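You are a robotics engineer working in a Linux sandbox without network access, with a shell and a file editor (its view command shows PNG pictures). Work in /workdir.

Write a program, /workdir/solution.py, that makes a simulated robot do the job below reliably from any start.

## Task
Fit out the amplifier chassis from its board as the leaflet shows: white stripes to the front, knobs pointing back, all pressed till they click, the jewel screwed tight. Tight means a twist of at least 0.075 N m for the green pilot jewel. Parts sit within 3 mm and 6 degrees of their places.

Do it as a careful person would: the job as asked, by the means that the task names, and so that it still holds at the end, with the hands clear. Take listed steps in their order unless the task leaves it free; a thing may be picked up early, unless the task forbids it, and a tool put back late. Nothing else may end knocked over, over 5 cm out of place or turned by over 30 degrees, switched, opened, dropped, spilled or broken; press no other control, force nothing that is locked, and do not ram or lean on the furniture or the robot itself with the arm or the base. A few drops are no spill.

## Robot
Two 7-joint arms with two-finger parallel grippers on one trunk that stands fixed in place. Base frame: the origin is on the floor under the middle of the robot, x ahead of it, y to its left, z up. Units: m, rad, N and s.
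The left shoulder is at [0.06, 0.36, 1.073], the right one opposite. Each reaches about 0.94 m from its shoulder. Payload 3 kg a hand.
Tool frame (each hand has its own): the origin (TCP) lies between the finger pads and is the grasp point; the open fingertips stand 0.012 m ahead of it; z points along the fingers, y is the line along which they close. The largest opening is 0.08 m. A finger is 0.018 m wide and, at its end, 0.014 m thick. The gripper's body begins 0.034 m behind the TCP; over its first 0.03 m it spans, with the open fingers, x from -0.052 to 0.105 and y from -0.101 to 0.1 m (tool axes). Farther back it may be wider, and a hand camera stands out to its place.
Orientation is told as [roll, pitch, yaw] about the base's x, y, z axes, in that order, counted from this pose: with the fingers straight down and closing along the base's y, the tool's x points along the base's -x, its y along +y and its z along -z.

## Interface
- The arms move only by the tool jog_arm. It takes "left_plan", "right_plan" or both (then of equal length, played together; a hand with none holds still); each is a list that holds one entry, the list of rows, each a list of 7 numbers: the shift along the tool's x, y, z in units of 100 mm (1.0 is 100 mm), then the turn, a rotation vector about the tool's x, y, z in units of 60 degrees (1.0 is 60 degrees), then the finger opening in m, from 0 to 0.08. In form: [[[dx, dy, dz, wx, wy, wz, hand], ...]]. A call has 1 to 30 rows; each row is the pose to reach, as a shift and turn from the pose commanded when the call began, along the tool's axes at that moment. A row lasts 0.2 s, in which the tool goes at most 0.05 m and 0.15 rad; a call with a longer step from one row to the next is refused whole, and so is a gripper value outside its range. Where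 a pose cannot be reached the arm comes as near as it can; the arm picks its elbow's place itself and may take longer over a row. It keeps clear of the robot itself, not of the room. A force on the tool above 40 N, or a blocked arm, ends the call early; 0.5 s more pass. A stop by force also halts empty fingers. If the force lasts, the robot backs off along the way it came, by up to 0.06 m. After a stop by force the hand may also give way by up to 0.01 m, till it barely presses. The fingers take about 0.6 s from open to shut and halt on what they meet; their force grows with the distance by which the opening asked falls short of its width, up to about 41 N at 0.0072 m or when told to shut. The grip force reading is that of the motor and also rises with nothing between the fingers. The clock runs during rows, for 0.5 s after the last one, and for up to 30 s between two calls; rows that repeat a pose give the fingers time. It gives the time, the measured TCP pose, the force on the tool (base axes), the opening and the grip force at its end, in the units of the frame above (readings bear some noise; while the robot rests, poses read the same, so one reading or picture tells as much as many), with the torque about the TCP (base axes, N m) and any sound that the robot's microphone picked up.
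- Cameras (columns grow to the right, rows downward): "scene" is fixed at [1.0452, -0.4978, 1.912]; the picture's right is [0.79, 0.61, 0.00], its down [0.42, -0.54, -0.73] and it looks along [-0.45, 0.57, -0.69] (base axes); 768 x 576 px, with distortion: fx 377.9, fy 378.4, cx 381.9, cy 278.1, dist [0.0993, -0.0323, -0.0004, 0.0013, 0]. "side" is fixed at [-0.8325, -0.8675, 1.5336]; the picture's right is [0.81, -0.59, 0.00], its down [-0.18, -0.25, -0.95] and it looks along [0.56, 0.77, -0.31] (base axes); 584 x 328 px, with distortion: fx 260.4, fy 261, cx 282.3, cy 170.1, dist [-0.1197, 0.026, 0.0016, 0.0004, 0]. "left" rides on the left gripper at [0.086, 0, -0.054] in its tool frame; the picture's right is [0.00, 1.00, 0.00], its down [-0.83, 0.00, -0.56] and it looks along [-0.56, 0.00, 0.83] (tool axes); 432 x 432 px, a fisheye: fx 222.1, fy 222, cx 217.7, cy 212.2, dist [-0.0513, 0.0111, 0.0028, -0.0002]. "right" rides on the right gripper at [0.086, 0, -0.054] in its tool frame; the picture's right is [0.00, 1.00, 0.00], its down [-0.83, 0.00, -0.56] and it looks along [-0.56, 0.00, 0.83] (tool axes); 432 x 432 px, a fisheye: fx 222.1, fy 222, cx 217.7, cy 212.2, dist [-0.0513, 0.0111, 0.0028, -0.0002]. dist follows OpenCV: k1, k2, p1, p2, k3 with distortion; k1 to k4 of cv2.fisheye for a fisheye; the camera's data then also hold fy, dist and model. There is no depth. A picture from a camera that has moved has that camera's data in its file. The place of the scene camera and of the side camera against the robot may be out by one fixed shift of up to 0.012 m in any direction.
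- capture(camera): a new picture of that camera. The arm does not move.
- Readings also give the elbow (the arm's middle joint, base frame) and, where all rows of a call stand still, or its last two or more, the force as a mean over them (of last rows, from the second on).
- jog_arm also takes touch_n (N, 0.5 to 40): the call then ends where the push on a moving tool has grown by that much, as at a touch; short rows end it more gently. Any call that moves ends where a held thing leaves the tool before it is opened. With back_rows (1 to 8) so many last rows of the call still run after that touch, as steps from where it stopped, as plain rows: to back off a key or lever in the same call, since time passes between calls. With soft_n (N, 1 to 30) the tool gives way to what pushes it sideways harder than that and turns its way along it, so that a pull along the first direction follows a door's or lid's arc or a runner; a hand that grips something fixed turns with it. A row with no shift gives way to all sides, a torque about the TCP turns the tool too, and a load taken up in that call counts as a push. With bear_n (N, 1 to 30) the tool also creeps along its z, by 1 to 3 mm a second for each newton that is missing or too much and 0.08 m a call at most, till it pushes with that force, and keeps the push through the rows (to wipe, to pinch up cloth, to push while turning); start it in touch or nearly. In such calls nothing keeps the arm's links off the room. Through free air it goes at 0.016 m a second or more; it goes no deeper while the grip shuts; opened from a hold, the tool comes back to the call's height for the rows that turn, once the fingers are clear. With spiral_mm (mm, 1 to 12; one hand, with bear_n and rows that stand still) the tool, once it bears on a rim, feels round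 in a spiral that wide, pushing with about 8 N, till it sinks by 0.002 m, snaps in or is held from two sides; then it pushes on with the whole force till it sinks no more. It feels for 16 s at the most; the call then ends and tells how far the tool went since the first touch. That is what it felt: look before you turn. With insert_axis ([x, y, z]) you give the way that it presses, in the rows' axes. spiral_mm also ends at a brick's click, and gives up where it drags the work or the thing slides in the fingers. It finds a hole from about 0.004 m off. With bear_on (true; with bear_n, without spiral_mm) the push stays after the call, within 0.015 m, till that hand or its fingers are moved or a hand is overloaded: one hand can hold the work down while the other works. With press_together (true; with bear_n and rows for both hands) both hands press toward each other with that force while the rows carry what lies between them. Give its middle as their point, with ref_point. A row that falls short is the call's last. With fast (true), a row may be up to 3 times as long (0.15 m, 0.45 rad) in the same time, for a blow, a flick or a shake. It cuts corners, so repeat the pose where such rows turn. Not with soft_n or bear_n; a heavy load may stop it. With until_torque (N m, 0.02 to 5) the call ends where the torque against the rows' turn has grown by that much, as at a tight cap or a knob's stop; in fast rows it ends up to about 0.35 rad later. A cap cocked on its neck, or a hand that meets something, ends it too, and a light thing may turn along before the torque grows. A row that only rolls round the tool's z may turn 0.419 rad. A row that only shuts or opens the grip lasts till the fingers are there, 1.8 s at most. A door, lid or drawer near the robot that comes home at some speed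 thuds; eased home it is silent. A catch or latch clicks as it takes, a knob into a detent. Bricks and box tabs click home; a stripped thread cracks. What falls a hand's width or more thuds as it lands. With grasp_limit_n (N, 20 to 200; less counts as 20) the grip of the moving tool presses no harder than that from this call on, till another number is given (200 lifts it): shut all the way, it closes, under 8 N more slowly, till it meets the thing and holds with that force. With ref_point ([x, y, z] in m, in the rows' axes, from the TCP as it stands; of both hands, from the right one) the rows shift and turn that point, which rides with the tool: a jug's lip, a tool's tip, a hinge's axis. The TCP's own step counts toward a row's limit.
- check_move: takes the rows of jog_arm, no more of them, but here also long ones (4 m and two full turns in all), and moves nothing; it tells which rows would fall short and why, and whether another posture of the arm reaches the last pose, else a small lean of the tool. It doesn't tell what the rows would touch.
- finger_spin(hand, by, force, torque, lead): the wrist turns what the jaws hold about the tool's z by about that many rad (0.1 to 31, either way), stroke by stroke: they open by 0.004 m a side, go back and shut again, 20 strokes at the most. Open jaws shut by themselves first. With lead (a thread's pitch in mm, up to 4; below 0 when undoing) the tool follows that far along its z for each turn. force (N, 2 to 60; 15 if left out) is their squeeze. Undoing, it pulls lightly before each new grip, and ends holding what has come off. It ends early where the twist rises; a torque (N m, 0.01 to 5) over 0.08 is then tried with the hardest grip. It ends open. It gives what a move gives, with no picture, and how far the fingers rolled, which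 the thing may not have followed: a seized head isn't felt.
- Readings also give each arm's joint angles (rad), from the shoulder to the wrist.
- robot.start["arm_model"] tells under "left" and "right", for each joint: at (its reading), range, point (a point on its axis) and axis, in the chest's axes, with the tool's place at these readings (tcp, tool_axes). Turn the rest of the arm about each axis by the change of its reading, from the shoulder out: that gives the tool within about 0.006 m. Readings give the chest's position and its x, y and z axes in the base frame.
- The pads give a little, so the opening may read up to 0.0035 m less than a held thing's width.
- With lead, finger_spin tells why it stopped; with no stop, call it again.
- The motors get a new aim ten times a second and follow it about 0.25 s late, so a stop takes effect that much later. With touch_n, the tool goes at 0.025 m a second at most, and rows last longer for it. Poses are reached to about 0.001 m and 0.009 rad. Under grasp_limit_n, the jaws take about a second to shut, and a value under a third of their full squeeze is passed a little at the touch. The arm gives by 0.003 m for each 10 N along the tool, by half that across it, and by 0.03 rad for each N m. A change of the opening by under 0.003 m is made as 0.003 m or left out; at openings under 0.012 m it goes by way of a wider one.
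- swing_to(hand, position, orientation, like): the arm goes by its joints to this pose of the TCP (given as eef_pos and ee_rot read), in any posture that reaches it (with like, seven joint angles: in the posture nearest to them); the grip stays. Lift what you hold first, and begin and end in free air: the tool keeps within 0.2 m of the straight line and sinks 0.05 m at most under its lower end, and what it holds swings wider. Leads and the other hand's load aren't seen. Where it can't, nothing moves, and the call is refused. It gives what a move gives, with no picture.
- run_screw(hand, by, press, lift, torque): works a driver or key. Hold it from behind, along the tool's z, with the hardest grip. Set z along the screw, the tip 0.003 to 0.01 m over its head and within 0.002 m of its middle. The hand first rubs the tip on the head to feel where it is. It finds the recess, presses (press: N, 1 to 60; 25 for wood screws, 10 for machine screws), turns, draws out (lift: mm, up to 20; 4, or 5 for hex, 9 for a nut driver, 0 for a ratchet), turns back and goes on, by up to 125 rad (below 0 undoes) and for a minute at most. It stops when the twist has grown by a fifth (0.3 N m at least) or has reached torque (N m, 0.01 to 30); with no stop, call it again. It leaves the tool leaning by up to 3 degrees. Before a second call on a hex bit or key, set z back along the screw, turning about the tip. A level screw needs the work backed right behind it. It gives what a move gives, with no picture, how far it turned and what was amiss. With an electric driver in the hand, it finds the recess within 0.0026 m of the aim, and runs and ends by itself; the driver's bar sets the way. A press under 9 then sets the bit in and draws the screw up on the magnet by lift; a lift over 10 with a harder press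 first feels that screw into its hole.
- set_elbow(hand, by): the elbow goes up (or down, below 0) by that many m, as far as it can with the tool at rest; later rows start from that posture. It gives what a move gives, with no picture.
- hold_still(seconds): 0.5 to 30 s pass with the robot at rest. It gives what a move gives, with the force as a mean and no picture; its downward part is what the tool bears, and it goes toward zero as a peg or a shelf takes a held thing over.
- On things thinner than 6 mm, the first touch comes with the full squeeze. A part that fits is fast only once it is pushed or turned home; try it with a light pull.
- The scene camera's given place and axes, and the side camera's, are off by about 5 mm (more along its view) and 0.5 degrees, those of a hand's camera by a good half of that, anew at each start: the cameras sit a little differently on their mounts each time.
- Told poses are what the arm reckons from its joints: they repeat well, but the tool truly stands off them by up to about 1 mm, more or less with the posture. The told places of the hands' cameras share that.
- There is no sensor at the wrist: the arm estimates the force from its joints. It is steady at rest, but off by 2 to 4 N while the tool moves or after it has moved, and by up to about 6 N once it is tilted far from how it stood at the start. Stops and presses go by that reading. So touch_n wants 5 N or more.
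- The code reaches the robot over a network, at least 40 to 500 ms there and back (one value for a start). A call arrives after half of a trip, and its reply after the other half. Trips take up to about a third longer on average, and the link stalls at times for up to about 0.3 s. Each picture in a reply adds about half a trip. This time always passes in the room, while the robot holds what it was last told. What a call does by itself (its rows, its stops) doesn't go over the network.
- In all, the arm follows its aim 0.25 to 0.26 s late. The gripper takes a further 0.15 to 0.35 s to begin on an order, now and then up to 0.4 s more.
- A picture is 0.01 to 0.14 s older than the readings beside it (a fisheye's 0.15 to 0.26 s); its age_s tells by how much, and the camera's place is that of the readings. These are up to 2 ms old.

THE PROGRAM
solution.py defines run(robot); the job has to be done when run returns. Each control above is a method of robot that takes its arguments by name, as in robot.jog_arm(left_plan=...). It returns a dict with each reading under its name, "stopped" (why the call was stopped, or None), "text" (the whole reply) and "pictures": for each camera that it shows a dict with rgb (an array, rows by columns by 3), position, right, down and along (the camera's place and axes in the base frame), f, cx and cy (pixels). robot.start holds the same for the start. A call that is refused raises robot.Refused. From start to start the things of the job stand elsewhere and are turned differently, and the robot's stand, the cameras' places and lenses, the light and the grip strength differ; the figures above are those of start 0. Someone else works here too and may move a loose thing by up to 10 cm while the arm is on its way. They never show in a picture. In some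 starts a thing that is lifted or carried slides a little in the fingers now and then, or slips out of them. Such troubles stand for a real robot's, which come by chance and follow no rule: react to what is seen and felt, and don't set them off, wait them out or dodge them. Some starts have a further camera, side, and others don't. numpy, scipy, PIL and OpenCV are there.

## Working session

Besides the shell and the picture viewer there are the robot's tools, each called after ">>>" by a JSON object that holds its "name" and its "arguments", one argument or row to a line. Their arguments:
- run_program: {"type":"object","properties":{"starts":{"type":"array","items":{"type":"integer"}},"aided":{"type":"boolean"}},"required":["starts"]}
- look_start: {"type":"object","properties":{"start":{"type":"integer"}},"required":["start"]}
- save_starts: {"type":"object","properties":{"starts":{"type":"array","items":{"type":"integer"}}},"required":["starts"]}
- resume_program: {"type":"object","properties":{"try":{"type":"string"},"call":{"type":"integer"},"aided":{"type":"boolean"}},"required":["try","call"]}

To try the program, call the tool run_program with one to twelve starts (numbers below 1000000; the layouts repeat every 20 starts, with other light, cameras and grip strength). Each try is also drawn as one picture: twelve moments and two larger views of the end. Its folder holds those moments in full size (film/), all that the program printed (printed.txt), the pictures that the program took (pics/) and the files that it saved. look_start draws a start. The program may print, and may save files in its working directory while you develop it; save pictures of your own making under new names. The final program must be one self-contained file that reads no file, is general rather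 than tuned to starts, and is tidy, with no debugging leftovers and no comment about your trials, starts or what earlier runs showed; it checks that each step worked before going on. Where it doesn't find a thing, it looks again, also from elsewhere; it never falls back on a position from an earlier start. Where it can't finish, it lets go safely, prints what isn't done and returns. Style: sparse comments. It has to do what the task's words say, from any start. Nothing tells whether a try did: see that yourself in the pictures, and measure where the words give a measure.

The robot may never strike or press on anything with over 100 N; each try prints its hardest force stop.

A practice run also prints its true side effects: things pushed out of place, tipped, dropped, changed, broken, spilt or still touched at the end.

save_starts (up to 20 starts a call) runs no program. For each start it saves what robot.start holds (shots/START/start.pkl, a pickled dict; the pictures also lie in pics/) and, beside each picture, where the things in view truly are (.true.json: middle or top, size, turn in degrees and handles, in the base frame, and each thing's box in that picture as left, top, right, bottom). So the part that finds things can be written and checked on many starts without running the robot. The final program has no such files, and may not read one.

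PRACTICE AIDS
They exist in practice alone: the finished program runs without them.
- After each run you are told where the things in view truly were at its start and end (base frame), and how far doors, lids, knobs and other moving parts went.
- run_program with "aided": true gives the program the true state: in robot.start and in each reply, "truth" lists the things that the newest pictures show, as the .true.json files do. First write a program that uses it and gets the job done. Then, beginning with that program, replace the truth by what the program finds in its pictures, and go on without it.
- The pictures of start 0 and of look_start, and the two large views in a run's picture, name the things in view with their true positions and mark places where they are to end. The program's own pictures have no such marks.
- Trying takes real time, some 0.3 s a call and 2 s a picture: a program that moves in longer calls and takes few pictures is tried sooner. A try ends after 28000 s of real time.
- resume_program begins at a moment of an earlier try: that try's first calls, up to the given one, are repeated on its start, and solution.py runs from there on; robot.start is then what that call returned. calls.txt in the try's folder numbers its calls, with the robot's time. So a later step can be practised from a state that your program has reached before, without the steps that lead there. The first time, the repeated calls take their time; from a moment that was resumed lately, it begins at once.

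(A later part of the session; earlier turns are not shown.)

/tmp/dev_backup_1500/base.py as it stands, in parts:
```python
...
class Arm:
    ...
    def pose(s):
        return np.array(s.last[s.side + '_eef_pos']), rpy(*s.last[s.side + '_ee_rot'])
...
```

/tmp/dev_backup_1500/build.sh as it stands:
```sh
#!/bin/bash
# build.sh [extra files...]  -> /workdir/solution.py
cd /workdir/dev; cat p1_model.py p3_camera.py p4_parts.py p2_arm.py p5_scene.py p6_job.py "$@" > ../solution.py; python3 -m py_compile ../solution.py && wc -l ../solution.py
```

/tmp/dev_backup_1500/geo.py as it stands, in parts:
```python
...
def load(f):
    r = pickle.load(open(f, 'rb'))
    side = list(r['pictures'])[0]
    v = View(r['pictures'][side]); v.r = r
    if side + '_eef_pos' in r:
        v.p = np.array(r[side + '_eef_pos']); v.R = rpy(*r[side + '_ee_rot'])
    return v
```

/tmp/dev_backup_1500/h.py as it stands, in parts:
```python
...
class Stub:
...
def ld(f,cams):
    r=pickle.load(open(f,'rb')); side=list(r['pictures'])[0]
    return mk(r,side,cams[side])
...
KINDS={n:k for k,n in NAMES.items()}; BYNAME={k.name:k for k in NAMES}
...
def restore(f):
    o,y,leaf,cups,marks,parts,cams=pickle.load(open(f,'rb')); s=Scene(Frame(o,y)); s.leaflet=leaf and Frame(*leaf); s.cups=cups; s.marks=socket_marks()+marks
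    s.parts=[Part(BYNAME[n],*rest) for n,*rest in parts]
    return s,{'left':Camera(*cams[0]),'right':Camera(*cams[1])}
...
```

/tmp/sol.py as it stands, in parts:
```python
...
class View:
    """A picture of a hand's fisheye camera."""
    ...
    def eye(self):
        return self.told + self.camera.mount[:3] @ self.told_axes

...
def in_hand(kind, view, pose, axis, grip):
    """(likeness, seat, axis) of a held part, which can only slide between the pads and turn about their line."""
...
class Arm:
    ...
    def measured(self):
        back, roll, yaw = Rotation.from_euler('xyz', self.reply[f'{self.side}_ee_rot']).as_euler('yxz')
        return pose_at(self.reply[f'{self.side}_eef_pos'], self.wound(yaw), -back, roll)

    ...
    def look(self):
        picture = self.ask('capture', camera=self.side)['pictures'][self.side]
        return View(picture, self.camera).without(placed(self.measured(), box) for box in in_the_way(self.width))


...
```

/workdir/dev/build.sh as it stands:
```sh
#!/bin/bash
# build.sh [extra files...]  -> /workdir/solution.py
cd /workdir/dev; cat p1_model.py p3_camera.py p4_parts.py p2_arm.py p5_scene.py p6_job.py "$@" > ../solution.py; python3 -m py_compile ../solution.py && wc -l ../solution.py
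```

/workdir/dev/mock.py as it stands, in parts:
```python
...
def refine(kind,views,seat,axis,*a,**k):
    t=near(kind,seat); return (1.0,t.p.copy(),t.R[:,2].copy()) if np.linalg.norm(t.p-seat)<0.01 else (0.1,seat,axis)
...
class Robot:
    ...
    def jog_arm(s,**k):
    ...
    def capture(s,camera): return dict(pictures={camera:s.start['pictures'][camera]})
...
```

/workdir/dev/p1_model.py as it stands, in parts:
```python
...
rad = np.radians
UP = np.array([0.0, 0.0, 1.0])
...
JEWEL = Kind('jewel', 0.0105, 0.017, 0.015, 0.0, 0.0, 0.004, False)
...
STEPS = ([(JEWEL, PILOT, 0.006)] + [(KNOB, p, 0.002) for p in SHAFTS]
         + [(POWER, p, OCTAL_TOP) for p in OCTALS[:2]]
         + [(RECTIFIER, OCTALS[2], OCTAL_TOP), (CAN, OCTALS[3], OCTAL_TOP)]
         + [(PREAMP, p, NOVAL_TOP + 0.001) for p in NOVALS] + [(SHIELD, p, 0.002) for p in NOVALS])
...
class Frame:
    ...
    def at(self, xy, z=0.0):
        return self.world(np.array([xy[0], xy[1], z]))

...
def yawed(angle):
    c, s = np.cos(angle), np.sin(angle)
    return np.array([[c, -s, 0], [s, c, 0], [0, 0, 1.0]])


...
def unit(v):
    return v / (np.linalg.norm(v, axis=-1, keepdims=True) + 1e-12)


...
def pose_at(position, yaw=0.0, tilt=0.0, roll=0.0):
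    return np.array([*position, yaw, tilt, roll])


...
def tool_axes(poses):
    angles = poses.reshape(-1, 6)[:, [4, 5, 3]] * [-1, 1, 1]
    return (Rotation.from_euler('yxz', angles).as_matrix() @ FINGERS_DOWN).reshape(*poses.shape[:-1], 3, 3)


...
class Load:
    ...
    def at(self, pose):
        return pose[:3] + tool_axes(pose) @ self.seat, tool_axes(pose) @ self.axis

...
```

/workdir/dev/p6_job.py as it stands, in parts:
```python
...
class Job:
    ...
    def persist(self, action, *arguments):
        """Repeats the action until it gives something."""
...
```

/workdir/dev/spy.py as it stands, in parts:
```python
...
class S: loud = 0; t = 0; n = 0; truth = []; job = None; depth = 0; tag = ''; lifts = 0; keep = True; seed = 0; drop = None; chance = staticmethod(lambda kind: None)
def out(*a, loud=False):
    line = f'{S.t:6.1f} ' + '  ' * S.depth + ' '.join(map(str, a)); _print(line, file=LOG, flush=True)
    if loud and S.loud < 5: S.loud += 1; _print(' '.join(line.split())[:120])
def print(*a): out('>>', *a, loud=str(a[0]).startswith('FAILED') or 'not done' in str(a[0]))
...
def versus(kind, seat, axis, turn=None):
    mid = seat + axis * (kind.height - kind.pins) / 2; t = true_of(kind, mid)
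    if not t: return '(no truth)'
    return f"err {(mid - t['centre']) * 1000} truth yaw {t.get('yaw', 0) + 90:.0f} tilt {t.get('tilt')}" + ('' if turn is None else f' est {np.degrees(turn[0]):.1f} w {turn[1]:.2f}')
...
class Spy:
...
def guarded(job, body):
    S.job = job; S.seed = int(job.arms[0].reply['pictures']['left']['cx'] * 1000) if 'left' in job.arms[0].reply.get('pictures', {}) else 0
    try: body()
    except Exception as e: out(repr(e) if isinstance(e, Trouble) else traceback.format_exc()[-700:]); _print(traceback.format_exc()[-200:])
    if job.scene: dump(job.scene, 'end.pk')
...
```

View /tmp/m.png

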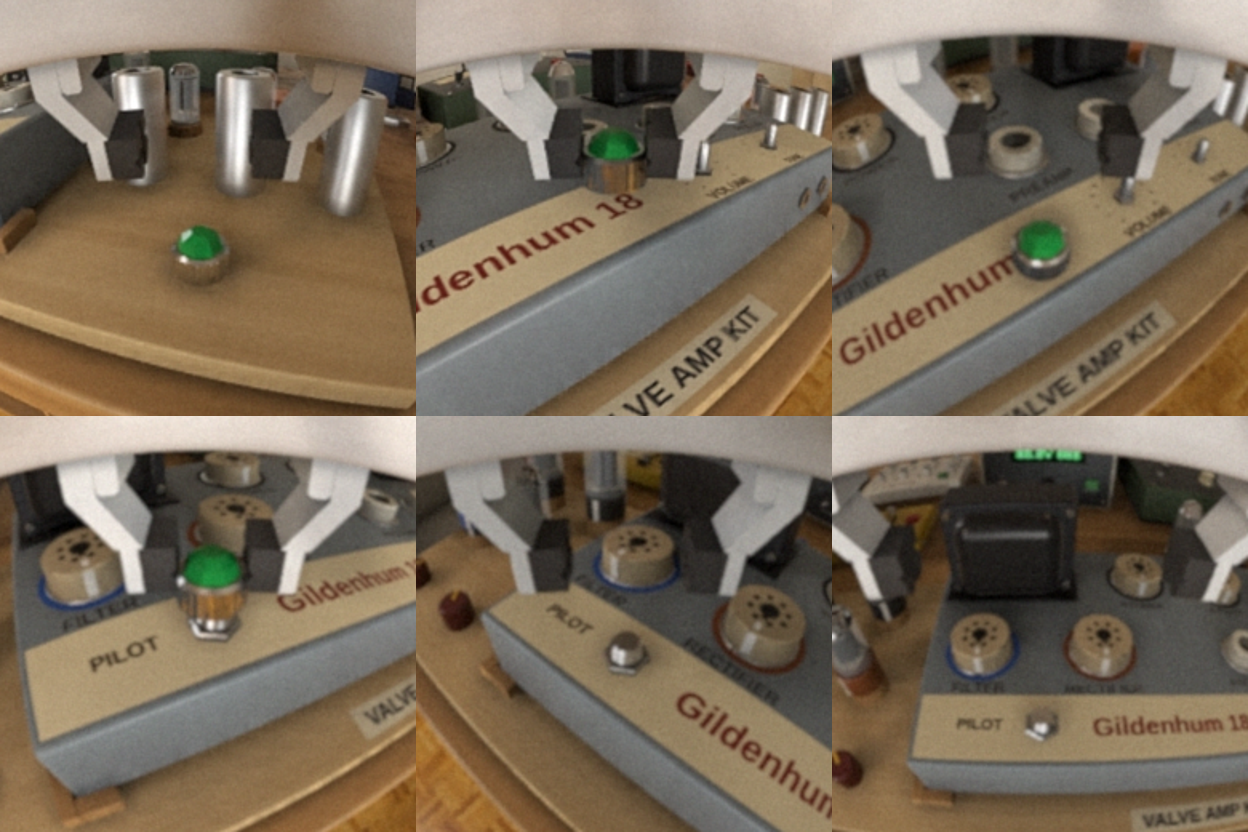

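```bash
cd /workdir/dev; cat > upto.py <<'E'


UPTO = 1
_fr = Arm.feel_round
def fr(arm, *a):
    def show(tag):
        arm.look(); k = arm.load.part.kind
        out(tag, f'#{S.n}', versus(k, *arm.load.at(arm.measured())))
    show('before spiral'); _fr(arm, *a); show('after spiral')
Arm.feel_round = fr
def run(robot):
    job = Job(Spy(robot))
    def body():
        job.persist(job.survey)
        for kind, place, height in STEPS[:UPTO]:
            job.persist(job.advance, kind, np.array([*place, height])); print('fitted', kind.name)
    guarded(job, body)
E
./build.sh spy.py upto.py
```

```text
1670 ../solution.py
```

>>> {"name": "run_program", "arguments": {
  "starts": [32],
  "aided": true
}}

```text
start 32: the program ran to its end; ended at 321 s after 106 calls; force stops 0; side effects: none; picture: runs/029_start32/film.png
truly, at the start (base frame, m): blue filter can middle [0.75, 0.365, 0.934], turned -65.0 degrees; brown-based rectifier valve middle [0.75, 0.29, 0.937], turned -120.0 degrees; tall power valve middle [0.825, 0.29, 0.947], turned -75.0 degrees; tall power valve middle [0.825, 0.365, 0.947], turned -110.0 degrees; small preamp valve middle [0.825, -0.172, 0.924], turned -90.0 degrees; small preamp valve middle [0.825, -0.227, 0.924], turned -90.0 degrees; small preamp valve middle [0.825, -0.282, 0.924], turned -90.0 degrees; valve shield middle [0.75, -0.172, 0.926], turned -90.0 degrees; valve shield middle [0.75, -0.227, 0.926], turned -90.0 degrees; valve shield middle [0.75, -0.282, 0.926], turned -90.0 degrees; oxblood pointer knob middle [0.68, 0.29, 0.904], turned -50.0 degrees; oxblood pointer knob middle [0.68, 0.365, 0.904], turned -115.0 degrees; green pilot jewel middle [0.68, -0.225, 0.903], turned -90.0 degrees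; flux cleaner spray trigger middle [0.955, -0.39, 1.06], turned to -0.0 degrees (shut 0.0, open 20.0); pedal enclosure middle [0.925, -0.24, 0.895], turned 180.0 degrees; flux cleaner spray middle [0.955, -0.42, 0.992], turned -90.0 degrees
truly, at the end (base frame, m): blue filter can middle [0.75, 0.365, 0.934], turned -65.0 degrees; brown-based rectifier valve middle [0.75, 0.29, 0.937], turned -120.0 degrees; tall power valve middle [0.825, 0.29, 0.947], turned -75.0 degrees; tall power valve middle [0.825, 0.365, 0.947], turned -110.0 degrees; small preamp valve middle [0.825, -0.172, 0.924], turned -90.0 degrees; small preamp valve middle [0.825, -0.227, 0.924], turned -90.0 degrees; small preamp valve middle [0.825, -0.282, 0.924], turned -90.0 degrees; valve shield middle [0.75, -0.172, 0.926], turned -90.0 degrees; valve shield middle [0.75, -0.227, 0.926], turned -90.0 degrees; valve shield middle [0.75, -0.282, 0.926], turned -90.0 degrees; oxblood pointer knob middle [0.68, 0.29, 0.904], turned -50.0 degrees; oxblood pointer knob middle [0.68, 0.365, 0.904], turned -115.0 degrees; green pilot jewel middle [0.697, 0.16, 0.955], turned -140.0 degrees; amplifier chassis middle [0.763, 0.05, 0.954], turned -90.0 degrees; amplifier kit board middle [0.755, 0.05, 0.894], turned -90.0 degrees; rechargeable cell middle [0.935, 0.15, 0.887], turned -172.0 degrees
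truly, parts that move: flux cleaner spray trigger turns from 0 (shut) to 20 (open) degrees: -0 at the start, -0 to -0 on the way, -0 at the end; cell tester test button slides from 0 (shut) to 4 (open) mm: -0 at the start, -0 to -0 on the way, -0 at the end; tester bay spring contact slides from 0 (shut) to 5 (open) mm: -0 at the start, -0 to -0 on the way, -0 at the end
```

```bash
cd /workdir/dev; ./lg 029_start32 80 220
```

```text
82.1 search ['jewel', 'preamp valve', 'preamp valve', 'preamp valve', 'shield', 'shield', 'shield']
82.1 found shield [ 750. -171.8 895.3] [0.0, 0.0, 1.0] err [0. 0.2 0.3] truth yaw 0 tilt 0
82.1 found shield [ 749.7 -281.5 895.3] [0.0, 0.0, 1.0] err [-0.3 0.5 0.3] truth yaw 0 tilt 0
82.1 found shield [ 749.9 -226.9 895.3] [0.0, 0.0, 1.0] err [-0.1 0.1 0.3] truth yaw 0 tilt 0
82.1 found jewel [ 679.5 -224.5 895.3] [0.0, 0.0, 1.0] err [-0.5 0.5 0.8] truth yaw 0 tilt 0
82.1 found preamp valve [ 826. -171.9 905.3] [0.0, 0.0, 1.0] err [ 1. 0.1 -0.2] truth yaw 0 tilt 0
82.1 found preamp valve [ 825. -227. 905.3] [0.0, 0.0, 1.0] err [-0. -0. -0.2] truth yaw 0 tilt 0
82.1 found preamp valve [ 824.6 -282.1 905.3] [0.0, 0.0, 1.0] err [-0.4 -0.1 -0.2] truth yaw 0 tilt 0
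82.1 search #14 (2s) missing []
82.1 plan #14 (1s) jewel [ 679.5 -224.5 895.3] right take/put/tilt/turn [ 20. -40. 15. 300.] rest [697. 45.5 943.3] mark 0 0.00
87.2 take jewel #15 [ 679.4 -224.6 910.3][20 15 0] err [-0.6 0.4 0.8] truth yaw 0 tilt 0
93.5 set_down 
97.5 inspect #16 (0s) tilt 15.0 grip 15.0 err [-0.4 0.4 -0.2] truth yaw -60 tilt 0
99.3 bring #16 (0s) home [697.3 45.3 958.3][-40 15 0] chassis [765.3 50. 943.3] -0.25 truth [764.5 50. 943. ] 0.0
101.1 . r {'touch_n': 6} [696.5 45.1 957.7] [1.0, 0.5, 1.3] 0.0197 T
105.1 plan #16 (0s) jewel [696.5 45.1 943.3] left take/put/tilt/turn [-35. -25. 0. 10.] rest None mark 0 0.00
115.3 take jewel #17 [696.7 45.4 958.3][-35 0 0] err [-0.3 0.4 0.8] truth yaw -60 tilt 0
124.4 inspect #18 (0s) tilt -0.0 grip 15.0 err [-0.8 -0.4 0.2] truth yaw -51 tilt 0
126.1 bring #18 (0s) home [697.7 160.4 964.3][-25 0 0] chassis [765.2 50.1 943.3] -0.26 truth [764.5 50. 943. ] 0.0
127.8 . l {'touch_n': 6} [698.2 160.6 968. ] [0.7, -0.4, 0.5] 0.0197 T
127.8 before spiral #19 err [-0.8 -0.4 0.5] truth yaw -51 tilt 0
133.6 . l {'bear_n': 8, 'spiral_mm': 3} [696.3 159.8 964.3] [-0.4, 0.5, 1.2] 0.0197 the left tool went since the first touch: [-0.002, -0.0007, -0.0038] : it sank and bears again, or is held
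133.6 after spiral #20 err [-0.7 -0.2 -0.2] truth yaw -50 tilt 0
147.0 . l {'by': 1.5707963267948966, 'force': 15, 'torque': 0.1} [697.3 159.1 963.5] [0.6, -0.1, -0.7] 0.0322 fingers rolled: 1.571 strokes: 2 
159.2 . l {'by': 1.5707963267948966, 'force': 15, 'torque': 0.1} [697.6 159.2 964.1] [0.5, 1.6, -0.3] 0.0322 fingers rolled: 1.571 strokes: 2 
171.4 . l {'by': 1.5707963267948966, 'force': 15, 'torque': 0.1} [697.7 158.9 963.4] [-0.1, 0.3, -1.0] 0.0322 fingers rolled: 1.571 strokes: 2 
183.5 . l {'by': 1.5707963267948966, 'force': 15, 'torque': 0.1} [697.7 158.8 963.3] [-0.2, -0.3, -0.4] 0.0322 fingers rolled: 1.571 strokes: 2 
195.6 . l {'by': 1.5707963267948966, 'force': 15, 'torque': 0.1} [696.9 159.3 963.3] [0.4, -0.1, 0.5] 0.0322 fingers rolled: 1.571 strokes: 2 
207.8 . l {'by': 1.5707963267948966, 'force': 15, 'torque': 0.1} [697.7 159. 962.7] [0.6, 0.0, -0.3] 0.0322 fingers rolled: 1.571 strokes: 2 
219.9 . l {'by': 1.5707963267948966, 'force': 15, 'torque': 0.1} [696.8 159.5 962.3] [1.1, 0.4, -0.9] 0.0322 fingers rolled: 1.571 strokes: 2 
```

```bash
cd /workdir; cat > solution.py <<'E'
import numpy as np, pickle
def run(robot):
    print(robot.start['text'][:1500])
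    def show():
        r = robot.capture(camera='left')
        print([(t['centre'], t['tilt'], t['yaw']) for t in r['truth'] if 'jewel' in t['name']])
    show()
    r = robot.jog_arm(left_plan=[[[0,0,0,0,0,0,0.034]]]); show()
E
```

```text
(no output)
```

>>> {"name": "resume_program", "arguments": {
  "try": "028_start32",
  "call": 67,
  "aided": true
}}

```text
start 32: the program ran to its end; ended at 142 s after 3 calls; force stops 0; side effects: va jewel on the floor; picture: runs/030_start32/film.png
truly, at the start (base frame, m): blue filter can middle [0.75, 0.365, 0.934], turned -65.0 degrees; brown-based rectifier valve middle [0.75, 0.29, 0.937], turned -120.0 degrees; tall power valve middle [0.825, 0.29, 0.947], turned -75.0 degrees; tall power valve middle [0.825, 0.365, 0.947], turned -110.0 degrees; small preamp valve middle [0.825, -0.172, 0.924], turned -90.0 degrees; small preamp valve middle [0.825, -0.227, 0.924], turned -90.0 degrees; small preamp valve middle [0.825, -0.282, 0.924], turned -90.0 degrees; valve shield middle [0.75, -0.172, 0.926], turned -90.0 degrees; valve shield middle [0.75, -0.227, 0.926], turned -90.0 degrees; valve shield middle [0.75, -0.282, 0.926], turned -90.0 degrees; oxblood pointer knob middle [0.68, 0.29, 0.904], turned -50.0 degrees; oxblood pointer knob middle [0.68, 0.365, 0.904], turned -115.0 degrees; green pilot jewel middle [0.68, -0.225, 0.903], turned -90.0 degrees; flux cleaner spray trigger middle [0.955, -0.39, 1.06], turned to -0.0 degrees (shut 0.0, open 20.0); pedal enclosure middle [0.925, -0.24, 0.895], turned 180.0 degrees; flux cleaner spray middle [0.955, -0.42, 0.992], turned -90.0 degrees
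truly, at the end (base frame, m): blue filter can middle [0.75, 0.365, 0.934], turned -65.0 degrees; brown-based rectifier valve middle [0.75, 0.29, 0.937], turned -120.0 degrees; tall power valve middle [0.825, 0.29, 0.947], turned -75.0 degrees; tall power valve middle [0.825, 0.365, 0.947], turned -110.0 degrees; small preamp valve middle [0.825, -0.172, 0.924], turned -90.0 degrees; small preamp valve middle [0.825, -0.227, 0.924], turned -90.0 degrees; small preamp valve middle [0.825, -0.282, 0.924], turned -90.0 degrees; valve shield middle [0.75, -0.172, 0.926], turned -90.0 degrees; valve shield middle [0.75, -0.227, 0.926], turned -90.0 degrees; valve shield middle [0.75, -0.282, 0.926], turned -90.0 degrees; oxblood pointer knob middle [0.68, 0.29, 0.904], turned -50.0 degrees; oxblood pointer knob middle [0.68, 0.365, 0.904], turned -115.0 degrees; green pilot jewel middle [0.605, 0.079, 0.127], turned -102.0 degrees; amplifier chassis middle [0.763, 0.05, 0.954], turned -90.0 degrees; amplifier kit board middle [0.755, 0.05, 0.894], turned -90.0 degrees; rechargeable cell middle [0.935, 0.15, 0.887], turned -172.0 degrees
truly, parts that move: flux cleaner spray trigger turns from 0 (shut) to 20 (open) degrees: -0 at the start, -0 to -0 on the way, -0 at the end; cell tester test button slides from 0 (shut) to 4 (open) mm: -0 at the start, -0 to -0 on the way, -0 at the end
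time: 139.1
left_eef_pos: [0.6959, 0.1588, 0.9635]
left_ee_rot: [0.019, -0.007, -0.435]
left_wrist_force: [10.1, 7.8, 6.8]
left_mean force: [0.76, 1.67, 7.55]
left_torque: [0.19, 0.35, -0.17]
left_width: 0.0194
left_grip_force: 41.8
left_joint angles: [0.248, 0.461, 0.072, 1.714, -0.061, 0.96, -0.087]
left_elbow: [0.266, 0.302, 1.3191]
right_eef_pos: [0.55, -0.2993, 1.1234]
right_ee_rot: [0.002, 0.004, 0.002]
right_wrist_force: [-1.0, 0.4, 0.3]
right_mean force: [-0.67, 0.63, 0.87]
right_torque: [0.05, -0.09, 0.12]
right_width: 0.0336
right_grip_force: 0.1
right_joint angles: [0.068, -0.195, 0.051, 2.154, 0.012, 1.187, 0.112]
right_elbow: [0.0791, -0.355, 1.399]
left joints allow a turn about the tool's z of: [4.014, -2.269]
the left tool went since the first touch: [-0.002, -0.0016, -0.0047]
chest position: [-0.0001, 0.0002, 1.0728]
chest axes: [[1.0, 0.0, -0.0001], [0.0, 1.0, -0.0002], [0.0001, 0.0002, 1.0]]
[([0.692, 0.161, 0.959], 27, -133.0)]
[([0.531, 0.119, 0.418], 139, -24.0)]
```

```bash
cd /workdir; cat > solution.py <<'E'
import numpy as np, pickle
def run(robot):
    r = robot.start; print(r['left_eef_pos'], r['left_wrist_force'], r['stopped'])
    def show():
        r = robot.capture(camera='left')
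        print([(t['centre'], t['tilt'], t['yaw']) for t in r['truth'] if 'jewel' in t['name']])
    show()
E
```

```text
(no output)
```

>>> {"name": "resume_program", "arguments": {
  "try": "028_start32",
  "call": 66,
  "aided": true
}}

```text
start 32: the program ran to its end; ended at 122 s after 1 calls; force stops 0; side effects: va jewel is still touched; picture: runs/031_start32/film.png
truly, at the start (base frame, m): blue filter can middle [0.75, 0.365, 0.934], turned -65.0 degrees; brown-based rectifier valve middle [0.75, 0.29, 0.937], turned -120.0 degrees; tall power valve middle [0.825, 0.29, 0.947], turned -75.0 degrees; tall power valve middle [0.825, 0.365, 0.947], turned -110.0 degrees; small preamp valve middle [0.825, -0.172, 0.924], turned -90.0 degrees; small preamp valve middle [0.825, -0.227, 0.924], turned -90.0 degrees; small preamp valve middle [0.825, -0.282, 0.924], turned -90.0 degrees; valve shield middle [0.75, -0.172, 0.926], turned -90.0 degrees; valve shield middle [0.75, -0.227, 0.926], turned -90.0 degrees; valve shield middle [0.75, -0.282, 0.926], turned -90.0 degrees; oxblood pointer knob middle [0.68, 0.29, 0.904], turned -50.0 degrees; oxblood pointer knob middle [0.68, 0.365, 0.904], turned -115.0 degrees; green pilot jewel middle [0.68, -0.225, 0.903], turned -90.0 degrees; flux cleaner spray trigger middle [0.955, -0.39, 1.06], turned to -0.0 degrees (shut 0.0, open 20.0); pedal enclosure middle [0.925, -0.24, 0.895], turned 180.0 degrees; flux cleaner spray middle [0.955, -0.42, 0.992], turned -90.0 degrees
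truly, at the end (base frame, m): blue filter can middle [0.75, 0.365, 0.934], turned -65.0 degrees; brown-based rectifier valve middle [0.75, 0.29, 0.937], turned -120.0 degrees; tall power valve middle [0.825, 0.29, 0.947], turned -75.0 degrees; tall power valve middle [0.825, 0.365, 0.947], turned -110.0 degrees; small preamp valve middle [0.825, -0.172, 0.924], turned -90.0 degrees; small preamp valve middle [0.825, -0.227, 0.924], turned -90.0 degrees; small preamp valve middle [0.825, -0.282, 0.924], turned -90.0 degrees; valve shield middle [0.75, -0.172, 0.926], turned -90.0 degrees; valve shield middle [0.75, -0.227, 0.926], turned -90.0 degrees; valve shield middle [0.75, -0.282, 0.926], turned -90.0 degrees; oxblood pointer knob middle [0.68, 0.29, 0.904], turned -50.0 degrees; oxblood pointer knob middle [0.68, 0.365, 0.904], turned -115.0 degrees; green pilot jewel middle [0.694, 0.163, 0.961], turned -135.0 degrees; amplifier chassis middle [0.763, 0.05, 0.954], turned -90.0 degrees; amplifier kit board middle [0.755, 0.05, 0.894], turned -90.0 degrees; rechargeable cell middle [0.935, 0.15, 0.887], turned -172.0 degrees
truly, parts that move: flux cleaner spray trigger turns from 0 (shut) to 20 (open) degrees: -0 at the start, -0 to -0 on the way, -0 at the end; cell tester test button slides from 0 (shut) to 4 (open) mm: -0 at the start, -0 to -0 on the way, -0 at the end
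[0.6978, 0.1605, 0.9682] [0.4, -0.3, 1.4] stopped in row 4 (left hand): the force on the tool changed by as much as was asked; the commanded pose now lies on the row's line, as far along as the tool got
[([0.694, 0.163, 0.961], 0, -135.0)]
```

```bash
cd /workdir/dev; cat > /tmp/slides.py <<'E'
import sys; sys.path.insert(0,'/workdir/dev')
from h import *
rows=[]
for d in sorted(glob.glob('/workdir/runs/0*_start*')):
    fs=sorted(glob.glob(d+'/v*.pkl'))
    n=0; o=[]
    for f in fs:
        r=pickle.load(open(f,'rb'))
        if r.get('tag')!='inspect' or not r.get('truth'): continue
        side=list(r['pictures'])[0]; a=Arm(Stub(r),side); pose=a.measured(); R=tool_axes(pose)
        ts=[t for t in r['truth'] if t['name'] in KINDS]
        if not ts: continue
        t=min(ts,key=lambda t:np.linalg.norm(np.array(t['centre'])-pose[:3])); k=KINDS[t['name']]
        dv=np.array(t['centre'])-pose[:3]+UP*(k.grip-(k.height-k.pins)/2)
        loc=dv@yawed(pose[3])*1000; n+=1
        if np.abs(loc).max()>2 or t['tilt']>2: o.append(f"   {os.path.basename(f)} {k.name:12s} {side[0]} htilt {np.degrees(pose[4]):4.0f} d {loc.round(1)} tilt {t['tilt']}")
    if n: print(os.path.basename(d),n); print('\n'.join(o)) if o else 0
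E
python3 /tmp/slides.py
```

```text
019_start12 16
024_start12 5
   v004.pkl shield       r htilt  -90 d [-10.1  -0.2  19.1] tilt 1
   v005.pkl shield       r htilt  -98 d [-9.7  0.5 20. ] tilt 8
   v006.pkl shield       l htilt   90 d [-3.5  0.3 49.3] tilt 8
   v007.pkl shield       l htilt   96 d [-7.7  0.1 49.1] tilt 1
   v008.pkl shield       l htilt  111 d [-14.3   0.2  46.6] tilt 14
027_start20 14
   v034.pkl power valve  l htilt   15 d [-2.2 -0.8  0.6] tilt 1
027_start21 14
027_start22 14
   v053.pkl preamp valve r htilt    5 d [ 2.2  0.1 -2.1] tilt 1
   v068.pkl shield       r htilt   -0 d [  0.3   0.4 -11.8] tilt 0
027_start23 11
027_start24 13
027_start25 19
   v021.pkl knob         l htilt   20 d [ 0.8 -0.1 -0.4] tilt 4
   v120.pkl filter can   l htilt   15 d [ 3.   0.3 -1.6] tilt 2
   v121.pkl filter can   l htilt   15 d [ 2.5  0.1 -0.9] tilt 2
   v122.pkl filter can   l htilt   15 d [ 2.4  0.4 -1.3] tilt 1
   v157.pkl shield       r htilt   16 d [-0.6 -1.2 -0.3] tilt 5
027_start26 11
   v018.pkl jewel        l htilt    0 d [ 0.2 -0.5 -2.8] tilt 0
   v028.pkl knob         l htilt   20 d [-0.8  0.3 -3.1] tilt 1
   v043.pkl rectifier    l htilt   -0 d [-2.4 -0.   0.4] tilt 0
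027_start27 14
   v031.pkl power valve  l htilt   20 d [-2.2  0.   0.3] tilt 0
   v043.pkl rectifier    l htilt   -0 d [-2.1  0.   0.6] tilt 0
027_start28 22
   v046.pkl rectifier    l htilt   15 d [ 1.3 -0.1  0.1] tilt 4
   v066.pkl filter can   l htilt   15 d [ 3.3 -0.  -6.4] tilt 6
027_start29 14
   v053.pkl preamp valve r htilt    5 d [ 1.2  0.3 -3.6] tilt 0
   v062.pkl shield       r htilt    5 d [-0.1  0.2 -2.1] tilt 1
027_start30 17
   v106.pkl shield       r htilt    0 d [ -0.3  -0.5 -10.6] tilt 0
027_start31 14
   v036.pkl knob         l htilt   15 d [ 0.1 -0.1 -2.8] tilt 1
   v051.pkl rectifier    l htilt   -0 d [-2.1  0.  -0.1] tilt 1
029_start32 2
```

```bash
cd /workdir/dev; for s in 20 21 22 23 24 25; do echo "== $s"; W=170 ./lg 027_start$s | grep -E 'DROP|slipped|FAILED|FALLEN|pick_fallen|>> [^f]|make_room|hand_over' | awk '{k=$0; sub(/^[0-9.]+ /,"",k); sub(/#[0-9]+ \([0-9]+s\)/,"",k); if(!(k in seen)){print; seen[k]=1}}' | head -24; done
```

```text
== 20
353.8 DROP at [683.7 258.3 993.6] None
357.9 >> the knob slipped out of the fingers; trying again
428.1 >> FAILED the knob does not show in its place
428.1 seek #32 (0s) FALLEN [('pointkno', [681, -64, 954], 90, -81)]
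509.8 DROP at [ 781.1 262.4 1059.4] None
513.6 >> the power valve slipped out of the fingers; trying again
521.8 seek #44 (7s) FALLEN [('powerval', [750, 248, 911], 91, -89), ('pointkno', [681, -64, 954], 90, -81)]
521.8 pick_fallen !! power valve [788.6 248.1 908.6] [-1.0, 0.0, 0.0]
521.8 make_room 
521.8 >> FAILED there is no room to take the fallen power valve
600.6 DROP at [ 768.3 -98.4 1023.6] None
604.6 >> the preamp valve slipped out of the fingers; trying again
== 21
339.7 DROP at [684. 257.9 992. ] None
343.5 >> the knob slipped out of the fingers; trying again
447.8 DROP at [ 780.1 260.2 1059.3] None
451.1 >> the power valve slipped out of the fingers; trying again
459.4 seek #41 (7s) FALLEN [('powerval', [734, 255, 911], 90, -101)]
459.4 pick_fallen !! power valve [770.8 246.2 907. ] [-0.98, 0.2, 0.07]
459.4 make_room 
459.4 >> FAILED there is no room to take the fallen power valve
534.5 DROP at [ 767. -98.1 1023.4] None
538.2 >> the preamp valve slipped out of the fingers; trying again
== 22
346.4 DROP at [683.2 257.6 993.8] None
350.5 >> the knob slipped out of the fingers; trying again
467.2 DROP at [ 779.8 263. 1060.1] None
470.9 >> the power valve slipped out of the fingers; trying again
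479.3 seek #41 (7s) FALLEN [('powerval', [749, 257, 911], 90, -80)]
479.3 pick_fallen !! power valve [784.8 262.3 909.8] [-0.99, -0.16, 0.02]
479.3 make_room 
479.3 >> FAILED there is no room to take the fallen power valve
563.2 DROP at [ 766.6 -98.3 1023.8] None
567.3 >> the preamp valve slipped out of the fingers; trying again
== 23
362.9 DROP at [684.6 258.4 993.2] None
367.1 >> the knob slipped out of the fingers; trying again
489.0 DROP at [ 780.3 263. 1060. ] None
492.9 >> the power valve slipped out of the fingers; trying again
501.4 seek #41 (7s) FALLEN [('powerval', [732, 261, 911], 91, -99)]
501.4 pick_fallen !! power valve [770.1 254.9 910. ] [-0.99, 0.17, 0.01]
501.4 make_room 
501.4 >> FAILED there is no room to take the fallen power valve
581.2 DROP at [ 767.6 -98.6 1024.1] None
585.3 >> the preamp valve slipped out of the fingers; trying again
593.5 seek #51 (1s) FALLEN [('powerval', [732, 261, 911], 91, -99), ('preamval', [760, -116, 953], 91, -117)]
612.4 >> the grip missed the preamp valve; trying again
632.4 >> things round the preamp valve have moved; trying again
882.9 >> FAILED too many tries failed
== 24
332.2 DROP at [685.2 258.5 993.4] None
335.9 >> the knob slipped out of the fingers; trying again
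350.8 >> the hand met something on its way to the knob; trying again
549.4 >> FAILED too many tries failed
661.0 DROP at [ 747.5 241.2 1034.4] None
663.9 >> the rectifier slipped out of the fingers; trying again
672.1 seek #85 (8s) FALLEN [('rectival', [710, 265, 911], 94, -54)]
672.1 pick_fallen !! rectifier [734.2 277.3 910. ] [-0.9, -0.44, 0.0]
672.1 make_room 
672.1 >> FAILED there is no room to take the fallen rectifier
754.0 DROP at [ 771.2 -163.3 1011.8] None
757.4 >> the preamp valve slipped out of the fingers; trying again
== 25
345.2 >> FAILED the knob does not show in its place
345.2 seek #25 (0s) FALLEN [('pointkno', [686, 42, 952], 180, 141)]
359.8 DROP at [683.9 259. 994.5] None
363.5 >> the knob slipped out of the fingers; trying again
379.9 >> the hand met something on its way to the knob; trying again
389.3 seek #33 (1s) FALLEN [('pointkno', [684, 38, 952], 180, 142)]
447.3 seek #45 (1s) FALLEN [('pointkno', [684, 37, 952], 180, 142)]
558.8 seek #69 (1s) FALLEN [('pointkno', [684, 36, 952], 180, 142)]
568.5 >> FAILED too many tries failed
584.5 >> things round the power valve have moved; trying again
697.3 >> the power valve slipped out of the fingers; trying again
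720.1 DROP at [ 817.5 285.6 1074.2] None
771.4 >> things round the rectifier have moved; trying again
822.1 >> things round the filter can have moved; trying again
848.7 DROP at [ 745.4 267.1 1033.7] None
852.4 >> the filter can slipped out of the fingers; trying again
863.6 seek #115 (6s) FALLEN [('filtecan', [734, 261, 933], 50, -43), ('pointkno', [684, 36, 952], 180, 142)]
863.6 pick_fallen !! filter can [738.1 279.6 920. ] [-0.27, -0.74, 0.62]
882.3 hand_over left tilt -79 grip 30.0 off 0.0 err [-1.1 -0. 2.5] truth yaw 48 tilt 51
903.6 hand_over #117 (0s) right tilt 90 grip 3.0 off 0.0 err [-0.3 1.7 2.3] truth yaw 36 tilt 1
903.6 hand_over right tilt 90 grip 3.0 off 0.0 err [-0.3 1.7 2.3] truth yaw 36 tilt 1
930.5 hand_over #119 (1s) left tilt 15 grip 50.0 off 0.0 err [0. 2. 1.6] truth yaw 36 tilt 1
963.8 >> the filter can did not come to stand; trying again
1245.8 >> the shield slipped out of the fingers; trying again
```

```bash
cd /workdir/dev; W=200 ./lg 027_start25 305 400; echo; W=200 ./lg 027_start20 350 430
```

```text
306.4 inspect #21 (0s) tilt 20.0 grip 21.0 err [ 2.6 -4.4 -4.1] truth yaw 1 tilt 4
307.7 bring #21 (0s) home [693.8 4.9 965.8][-60 20 0] chassis [764.8 49.9 942.9] 0.06 truth [764.5 50. 943. ] 0.0
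309.3 . l {'touch_n': 6} [694.3 5.1 974. ] [-1.9, 0.3, 1.2] 0.0207 T
312.6 . l {'touch_n': 30} [694.6 5.5 973.8] [-3.4, 0.9, 3.9] 0.0207 T
316.6 . l {'touch_n': 40} [694.2 6.6 968.8] [-4.2, 1.4, 4.7] 0.0209 : the force on the tool passed its limit at 40 !!
320.0 press_on_top !!
327.8 . l {'touch_n': 40} [695.5 3.2 966.7] [-3.0, 1.4, 1.8] 0.0099 : the force on the tool passed its limit at 42 !!
345.2 >> FAILED the knob does not show in its place
345.2 seek #25 (0s) FALLEN [('pointkno', [686, 42, 952], 180, 141)]
345.2 plan #25 (0s) knob [680.6 364.2 894.9] left take/put/tilt/turn [20. 45. 25. 0.] rest None mark -25 0.59
354.6 take knob #26 [680.5 364.5 911.4][20 25 0] err [ 0.5 -0.5 -0.1] truth yaw -25 tilt 0 est -24.4 w 0.73
359.8 DROP at [683.9 259. 994.5] None
363.5 >> the knob slipped out of the fingers; trying again
372.3 check #29 (0s) strayed [('knob', 'err [-0. -7.9 83. ] truth yaw -20 tilt 0')]
372.3 search ['knob']
372.3 found knob [683.4 266.3 894.9] [0.0, 0.0, 1.0] err [-0.6 -0.7 -0.1] truth yaw -20 tilt 0
372.3 search #29 (0s) missing []
372.3 seek #29 (1s) FALLEN [('pointkno', [686, 42, 952], 180, 141)]
372.3 plan #29 (1s) knob [683.4 266.3 894.9] left take/put/tilt/turn [-20. 0. 15. 0.] rest None mark -20 0.56
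376.5 take knob #30 [682.9 266.5 911.4][-20 15 0] err [-1.1 -0.5 -0.1] truth yaw -20 tilt 0 est -19.8 w 0.78
378.9 . l {'touch_n': 7} [683.6 267.8 924. ] [-1.9, 3.7, 1.6] 0.0345 T
379.9 >> the hand met something on its way to the knob; trying again
389.3 check #33 (0s) strayed [('knob', 'err [ 2.9 3.5 -0.1] truth yaw -19 tilt 0')]
389.3 search ['knob']
389.3 found knob [679.8 263.1 894.9] [0.0, 0.0, 1.0] err [-0.2 0.1 -0.1] truth yaw -19 tilt 0
389.3 search #33 (0s) missing []
389.3 seek #33 (1s) FALLEN [('pointkno', [684, 38, 952], 180, 142)]
389.3 plan #33 (0s) knob [679.8 263.1 894.9] left take/put/tilt/turn [-30. -10. 5. 0.] rest None mark -20 0.57
396.1 take knob #34 [679.7 263.4 911.4][-30 5 0] err [-0.3 0.4 -0.1] truth yaw -19 tilt 0 est -20.2 w 0.87
398.8 . l {'touch_n': 7} [679.8 262.7 916. ] [-0.9, 0.2, 1.8] 0.035 T
399.8 >> the hand met something on its way to the knob; trying again

353.8 DROP at [683.7 258.3 993.6] None
357.9 >> the knob slipped out of the fingers; trying again
368.6 check #26 (0s) strayed [('knob', 'err [ -0.3 -14.7 82.2] truth yaw -20 tilt 0')]
368.6 search ['knob']
368.6 found knob [683.8 272.1 894.9] [0.0, 0.0, 1.0] err [-0.2 -0.9 -0.1] truth yaw -20 tilt 0
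368.6 search #26 (0s) missing []
368.6 plan #26 (0s) knob [683.8 272.1 894.9] left take/put/tilt/turn [-19. -0. 15. -0.] rest None mark -19 0.54
372.5 take knob #27 [683.4 272.7 911.4][-19 15 0] err [-0.6 -0.3 -0.1] truth yaw -20 tilt 0 est -19.4 w 0.76
384.3 inspect #28 (0s) tilt 15.0 grip 21.5 err [ 5.5 0. -4.8] truth yaw 0 tilt 0
385.9 bring #28 (0s) home [691.4 -59.8 966.4][ 0 15 0] chassis [765. 49.9 942.9] -0.19 truth [764.5 50. 943. ] 0.0
387.8 . l {'touch_n': 6} [691.2 -59.9 973.8] [0.4, 0.7, 1.3] 0.021 T
391.9 . l {'touch_n': 30} [690.6 -60.2 968.5] [-2.3, 2.0, 4.6] 0.0213 T
395.9 . l {'touch_n': 40} [691.4 -60.4 968.6] [-1.4, 1.0, 4.8] 0.0213 : the force on the tool passed its limit at 41 !!
400.6 press_on_top !!
409.0 . l {'touch_n': 40} [700.8 -56.8 974. ] [-0.6, 2.3, 1.8] 0.0 : the force on the tool passed its limit at 42 !!
428.1 >> FAILED the knob does not show in its place
428.1 seek #32 (0s) FALLEN [('pointkno', [681, -64, 954], 90, -81)]
428.1 plan #32 (0s) power valve [826.5 289.4 908.9] left take/put/tilt/turn [-51. -65. 15. -0.] rest None mark 14 0.71
```

```bash
cd /workdir/dev; cat > /tmp/ih.py <<'E'
import sys; sys.path.insert(0,'/workdir/dev')
from h import *
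from multiprocessing import Pool
def one(d):
    s,cams=restore(d+'/end.pk'); o=[]
    for f in sorted(glob.glob(d+'/v*.pkl')):
        r=pickle.load(open(f,'rb'))
        if r.get('tag')!='inspect' or not r.get('truth'): continue
        v=ld(f,cams); pose=v.pose
        ts=[t for t in r['truth'] if t['name'] in KINDS]
        t=min(ts,key=lambda t:np.linalg.norm(np.array(t['centre'])-pose[:3])); k=KINDS[t['name']]
        if abs(pose[4])>1 or t['tilt']>8: continue
        sc,seat,axis=in_hand(k,v,pose,UP,k.grip)
        mid=seat+axis*(k.height-k.pins)/2; e=mid-t['centre']; ray=unit(mid-v.eye); perp=unit(np.cross(ray,v.R[:,1]))
        nom=pose[:3]-UP*(k.grip-(k.height-k.pins)/2); tr=np.array(t['centre'])-nom
        o.append((k.name,os.path.basename(d)[4:]+'/'+os.path.basename(f)[:4],sc,e@ray*1000,e@perp*1000,np.degrees(np.arccos(axis[2])),tr@ray*1000,tr@perp*1000,t['tilt']))
    return o
if __name__=='__main__':
    R=sum(Pool(8).map(one,sorted(glob.glob('/workdir/runs/027*')+glob.glob('/workdir/runs/019*'))),[])
    for k in BYNAME:
        a=np.array([r[2:] for r in R if r[0]==k])
        print(k,len(a),'score',np.percentile(a[:,0],[0,50]).round(2),'ray',np.percentile(a[:,1],[0,10,50,90,100]).round(1),'perp',np.percentile(a[:,2],[0,10,50,90,100]).round(1),'lean',np.percentile(a[:,3],[50,90,100]).round(1))
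E
nproc; time python3 /tmp/ih.py
```

```text
2
jewel 26 score [0.54 0.59] ray [-1.6 -1.1  0.8  2.2  2.8] perp [-1.7 -0.8  0.1  1.1  1.6] lean [ 1.1 13.3 18.4]
knob 23 score [0.55 0.68] ray [-0.5 -0.   4.4  6.   6.2] perp [-2.2 -1.8 -1.1  0.3  0.6] lean [ 9.1 12.7 15.9]
power valve 32 score [0.59 0.67] ray [-2.4 -1.6  0.6  2.6  4.2] perp [-2.3 -1.7 -0.8  0.3  1. ] lean [0.7 1.3 1.5]
rectifier 14 score [0.46 0.56] ray [-1.6 -1.2 -0.1  0.8  1.3] perp [-1.  -0.7  0.5  1.3  1.5] lean [1.2 1.9 2.1]
filter can 26 score [0.57 0.68] ray [-0.8 -0.4  0.4  1.5  3.9] perp [-0.6 -0.   0.8  1.4  1.7] lean [1.  2.7 8.3]
preamp valve 33 score [0.53 0.63] ray [-2.8 -2.2 -0.9  0.8  1.1] perp [-1.5 -1.2 -0.6  0.1  0.9] lean [0.9 1.4 2. ]
shield 39 score [0.49 0.63] ray [-0.6  0.1  1.6  2.9  5.2] perp [-1.1 -0.7  0.2  1.2  1.8] lean [1.  2.7 3.6]
real	0m16.449s
user	0m28.774s
sys	0m2.285s
```

```bash
cd /workdir/dev; cat > /tmp/j.py <<'E'
import sys; sys.path.insert(0,'/workdir/dev')
from h import *; import json
s,cams=restore('/workdir/runs/029_start32/end.pk')
def pv(n):
    j=json.load(open(f'/workdir/runs/028_start32/pics/{n}.json')); j['rgb']=np.array(Image.open(f'/workdir/runs/028_start32/pics/{n}.png').convert('RGB')); return View(j,cams[n.split('_')[1]]),j
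v,j=pv('074_left'); print({k:j[k] for k in j if k!='rgb'})
print(refine(JEWEL,[v],np.array([0.6965,0.045,0.9433]),UP,0.003*np.eye(3)[:2],colour_weight=1)[1]*1000)
print('tcp', (v.told-np.array([0.086,0,-0.054])@tool_axes(pose_at((0,0,0),rad(-35))).T)*1000)
E
python3 /tmp/j.py; for s in 26 29 31 22; do W=150 ./lg 027_start$s | grep -B3 -E 'inspect #(18|28|53|36|68) ' | grep -E 'take|inspect' ; done
```

```text
{'position': [0.6259, 0.0954, 1.0502], 'right': [0.5729, 0.8195, 0.0029], 'down': [0.6775, -0.4756, 0.561], 'along': [0.4612, -0.3195, -0.8278], 'f': 222.1, 'cx': 217.7, 'cy': 212.2, 'fy': 222.0, 'dist': [-0.0513, 0.0111, 0.0028, -0.0002], 'model': 'fisheye', 'age_s': 0.227}
[691.18  50.32 943.3 ]
tcp [696.35  46.07 996.2 ]
105.4 plan #16 (0s) jewel [697.6 45.6 943.2] left take/put/tilt/turn [-35. -25. 0. 10.] rest None mark 0 0.00
116.2 take jewel #17 [698.1 45.3 958.2][-35 0 0] err [0.1 0.3 0.7] truth yaw -60 tilt 0
124.9 inspect #18 (0s) tilt -0.0 grip 15.0 err [0. 0.5 2.8] truth yaw -48 tilt 0
365.9 plan #26 (0s) knob [685.9 268.8 895.2] left take/put/tilt/turn [-19. -0. 20. -0.] rest None mark -19 0.58
369.7 take knob #27 [685.6 269.4 911.7][-19 20 0] err [ 0.6 -0.6 0.2] truth yaw -19 tilt 0 est -18.8 w 0.78
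382.2 inspect #28 (0s) tilt 20.0 grip 19.4 err [ 0.7 -0.3 0.2] truth yaw 0 tilt 1
96.1 plan #16 (0s) jewel [696.7 45.2 943.6] left take/put/tilt/turn [-35. -25. 0. 10.] rest None mark 0 0.00
106.8 take jewel #17 [697.4 44.5 958.6][-35 0 0] err [ 0.4 -0.5 1.1] truth yaw -60 tilt 0
115.2 inspect #18 (0s) tilt -0.0 grip 15.0 err [ 0.5 -0.5 0.5] truth yaw -51 tilt 0
357.7 plan #26 (0s) knob [685.3 282.8 895.6] left take/put/tilt/turn [-21. -0. 25. -0.] rest None mark -21 0.61
361.4 take knob #27 [684.7 282.7 912.1][-21 25 0] err [ 0.7 -0.3 0.6] truth yaw -21 tilt 0 est -20.8 w 0.79
371.5 inspect #28 (0s) tilt 25.0 grip 16.5 err [ 1.3 -0.6 0.7] truth yaw 0 tilt 0
562.9 plan #51 (0s) preamp valve [ 779.4 -120.5 953.6] right take/put/tilt/turn [20. 30. 5. 10.] rest None mark 0 0.00
568.4 take preamp valve #52 [ 778.2 -120.9 985.6][20 5 0] err [-1.8 0.1 3.1] truth yaw -7 tilt 0
577.7 inspect #53 (0s) tilt 5.0 grip 32.0 err [-0.9 -0.8 3.6] truth yaw 2 tilt 0
713.5 plan #66 (0s) shield [ 748.8 -281.6 895.6] right take/put/tilt/turn [ 0. 30. 0. 30.] rest None mark 0 0.00
717.5 take shield #67 [ 749.5 -281.8 947.6][0 0 0] err [-0.5 0.2 0.6] truth yaw 0 tilt 0
727.5 inspect #68 (0s) tilt -0.0 grip 52.0 err [-0.5 -0.9 1.2] truth yaw 29 tilt 0
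97.4 plan #16 (0s) jewel [697.3 44.7 942.9] left take/put/tilt/turn [-35. -25. 0. 10.] rest None mark 0 0.00
108.8 take jewel #17 [698. 45. 957.9][-35 0 0] err [ 1. -0. 0.4] truth yaw -60 tilt 0
117.1 inspect #18 (0s) tilt -0.0 grip 15.0 err [-0.5 0.7 -0.5] truth yaw -50 tilt 0
382.5 plan #34 (0s) knob [682.3 267.6 894.9] left take/put/tilt/turn [-19. -0. 15. -0.] rest None mark -19 0.61
387.0 take knob #35 [681.6 267.8 911.4][-19 15 0] err [-0.4 -0.2 -0.1] truth yaw -20 tilt 0 est -19.3 w 0.87
398.7 inspect #36 (0s) tilt 15.0 grip 19.3 err [-0.1 0.1 -0. ] truth yaw -1 tilt 1
101.5 plan #16 (0s) jewel [696.5 44.2 943. ] left take/put/tilt/turn [-35. -25. 0. 10.] rest None mark 0 0.00
111.5 take jewel #17 [696.2 44.6 958. ][-35 0 0] err [-0.8 0.6 0.5] truth yaw -60 tilt 0
121.9 inspect #18 (0s) tilt -0.0 grip 15.0 err [-1.4 0.1 0.7] truth yaw -50 tilt 1
361.2 plan #26 (0s) knob [680.8 286.9 895. ] left take/put/tilt/turn [-20. 0. 25. 0.] rest None mark -20 0.59
365.1 take knob #27 [680.8 287.3 911.5][-20 25 0] err [-1.2 0.3 0. ] truth yaw -21 tilt 0 est -20.4 w 0.74
378.5 inspect #28 (0s) tilt 25.0 grip 16.5 err [-0.2 0.3 -0.7] truth yaw 0 tilt 0
575.7 plan #51 (0s) preamp valve [ 784.5 -129.6 953. ] right take/put/tilt/turn [ 35. 30. 5. 355.] rest None mark 0 0.00
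580.8 take preamp valve #52 [ 783.2 -130.4 985. ][35 5 0] err [-1.8 -1.4 2.5] truth yaw -4 tilt 0
592.1 inspect #53 (0s) tilt 5.0 grip 32.0 err [-1.9 -1.2 2.1] truth yaw -8 tilt 1
725.8 plan #66 (0s) shield [ 749.4 -282.6 895. ] right take/put/tilt/turn [ 0. 30. 0. 30.] rest None mark 0 0.00
730.1 take shield #67 [ 749.2 -282.4 947. ][0 0 0] err [-0.8 -0.4 0. ] truth yaw 0 tilt 0
741.0 inspect #68 (0s) tilt -0.0 grip 66.2 err [ 2.4 0.8 -2.4] truth yaw 32 tilt 0
```

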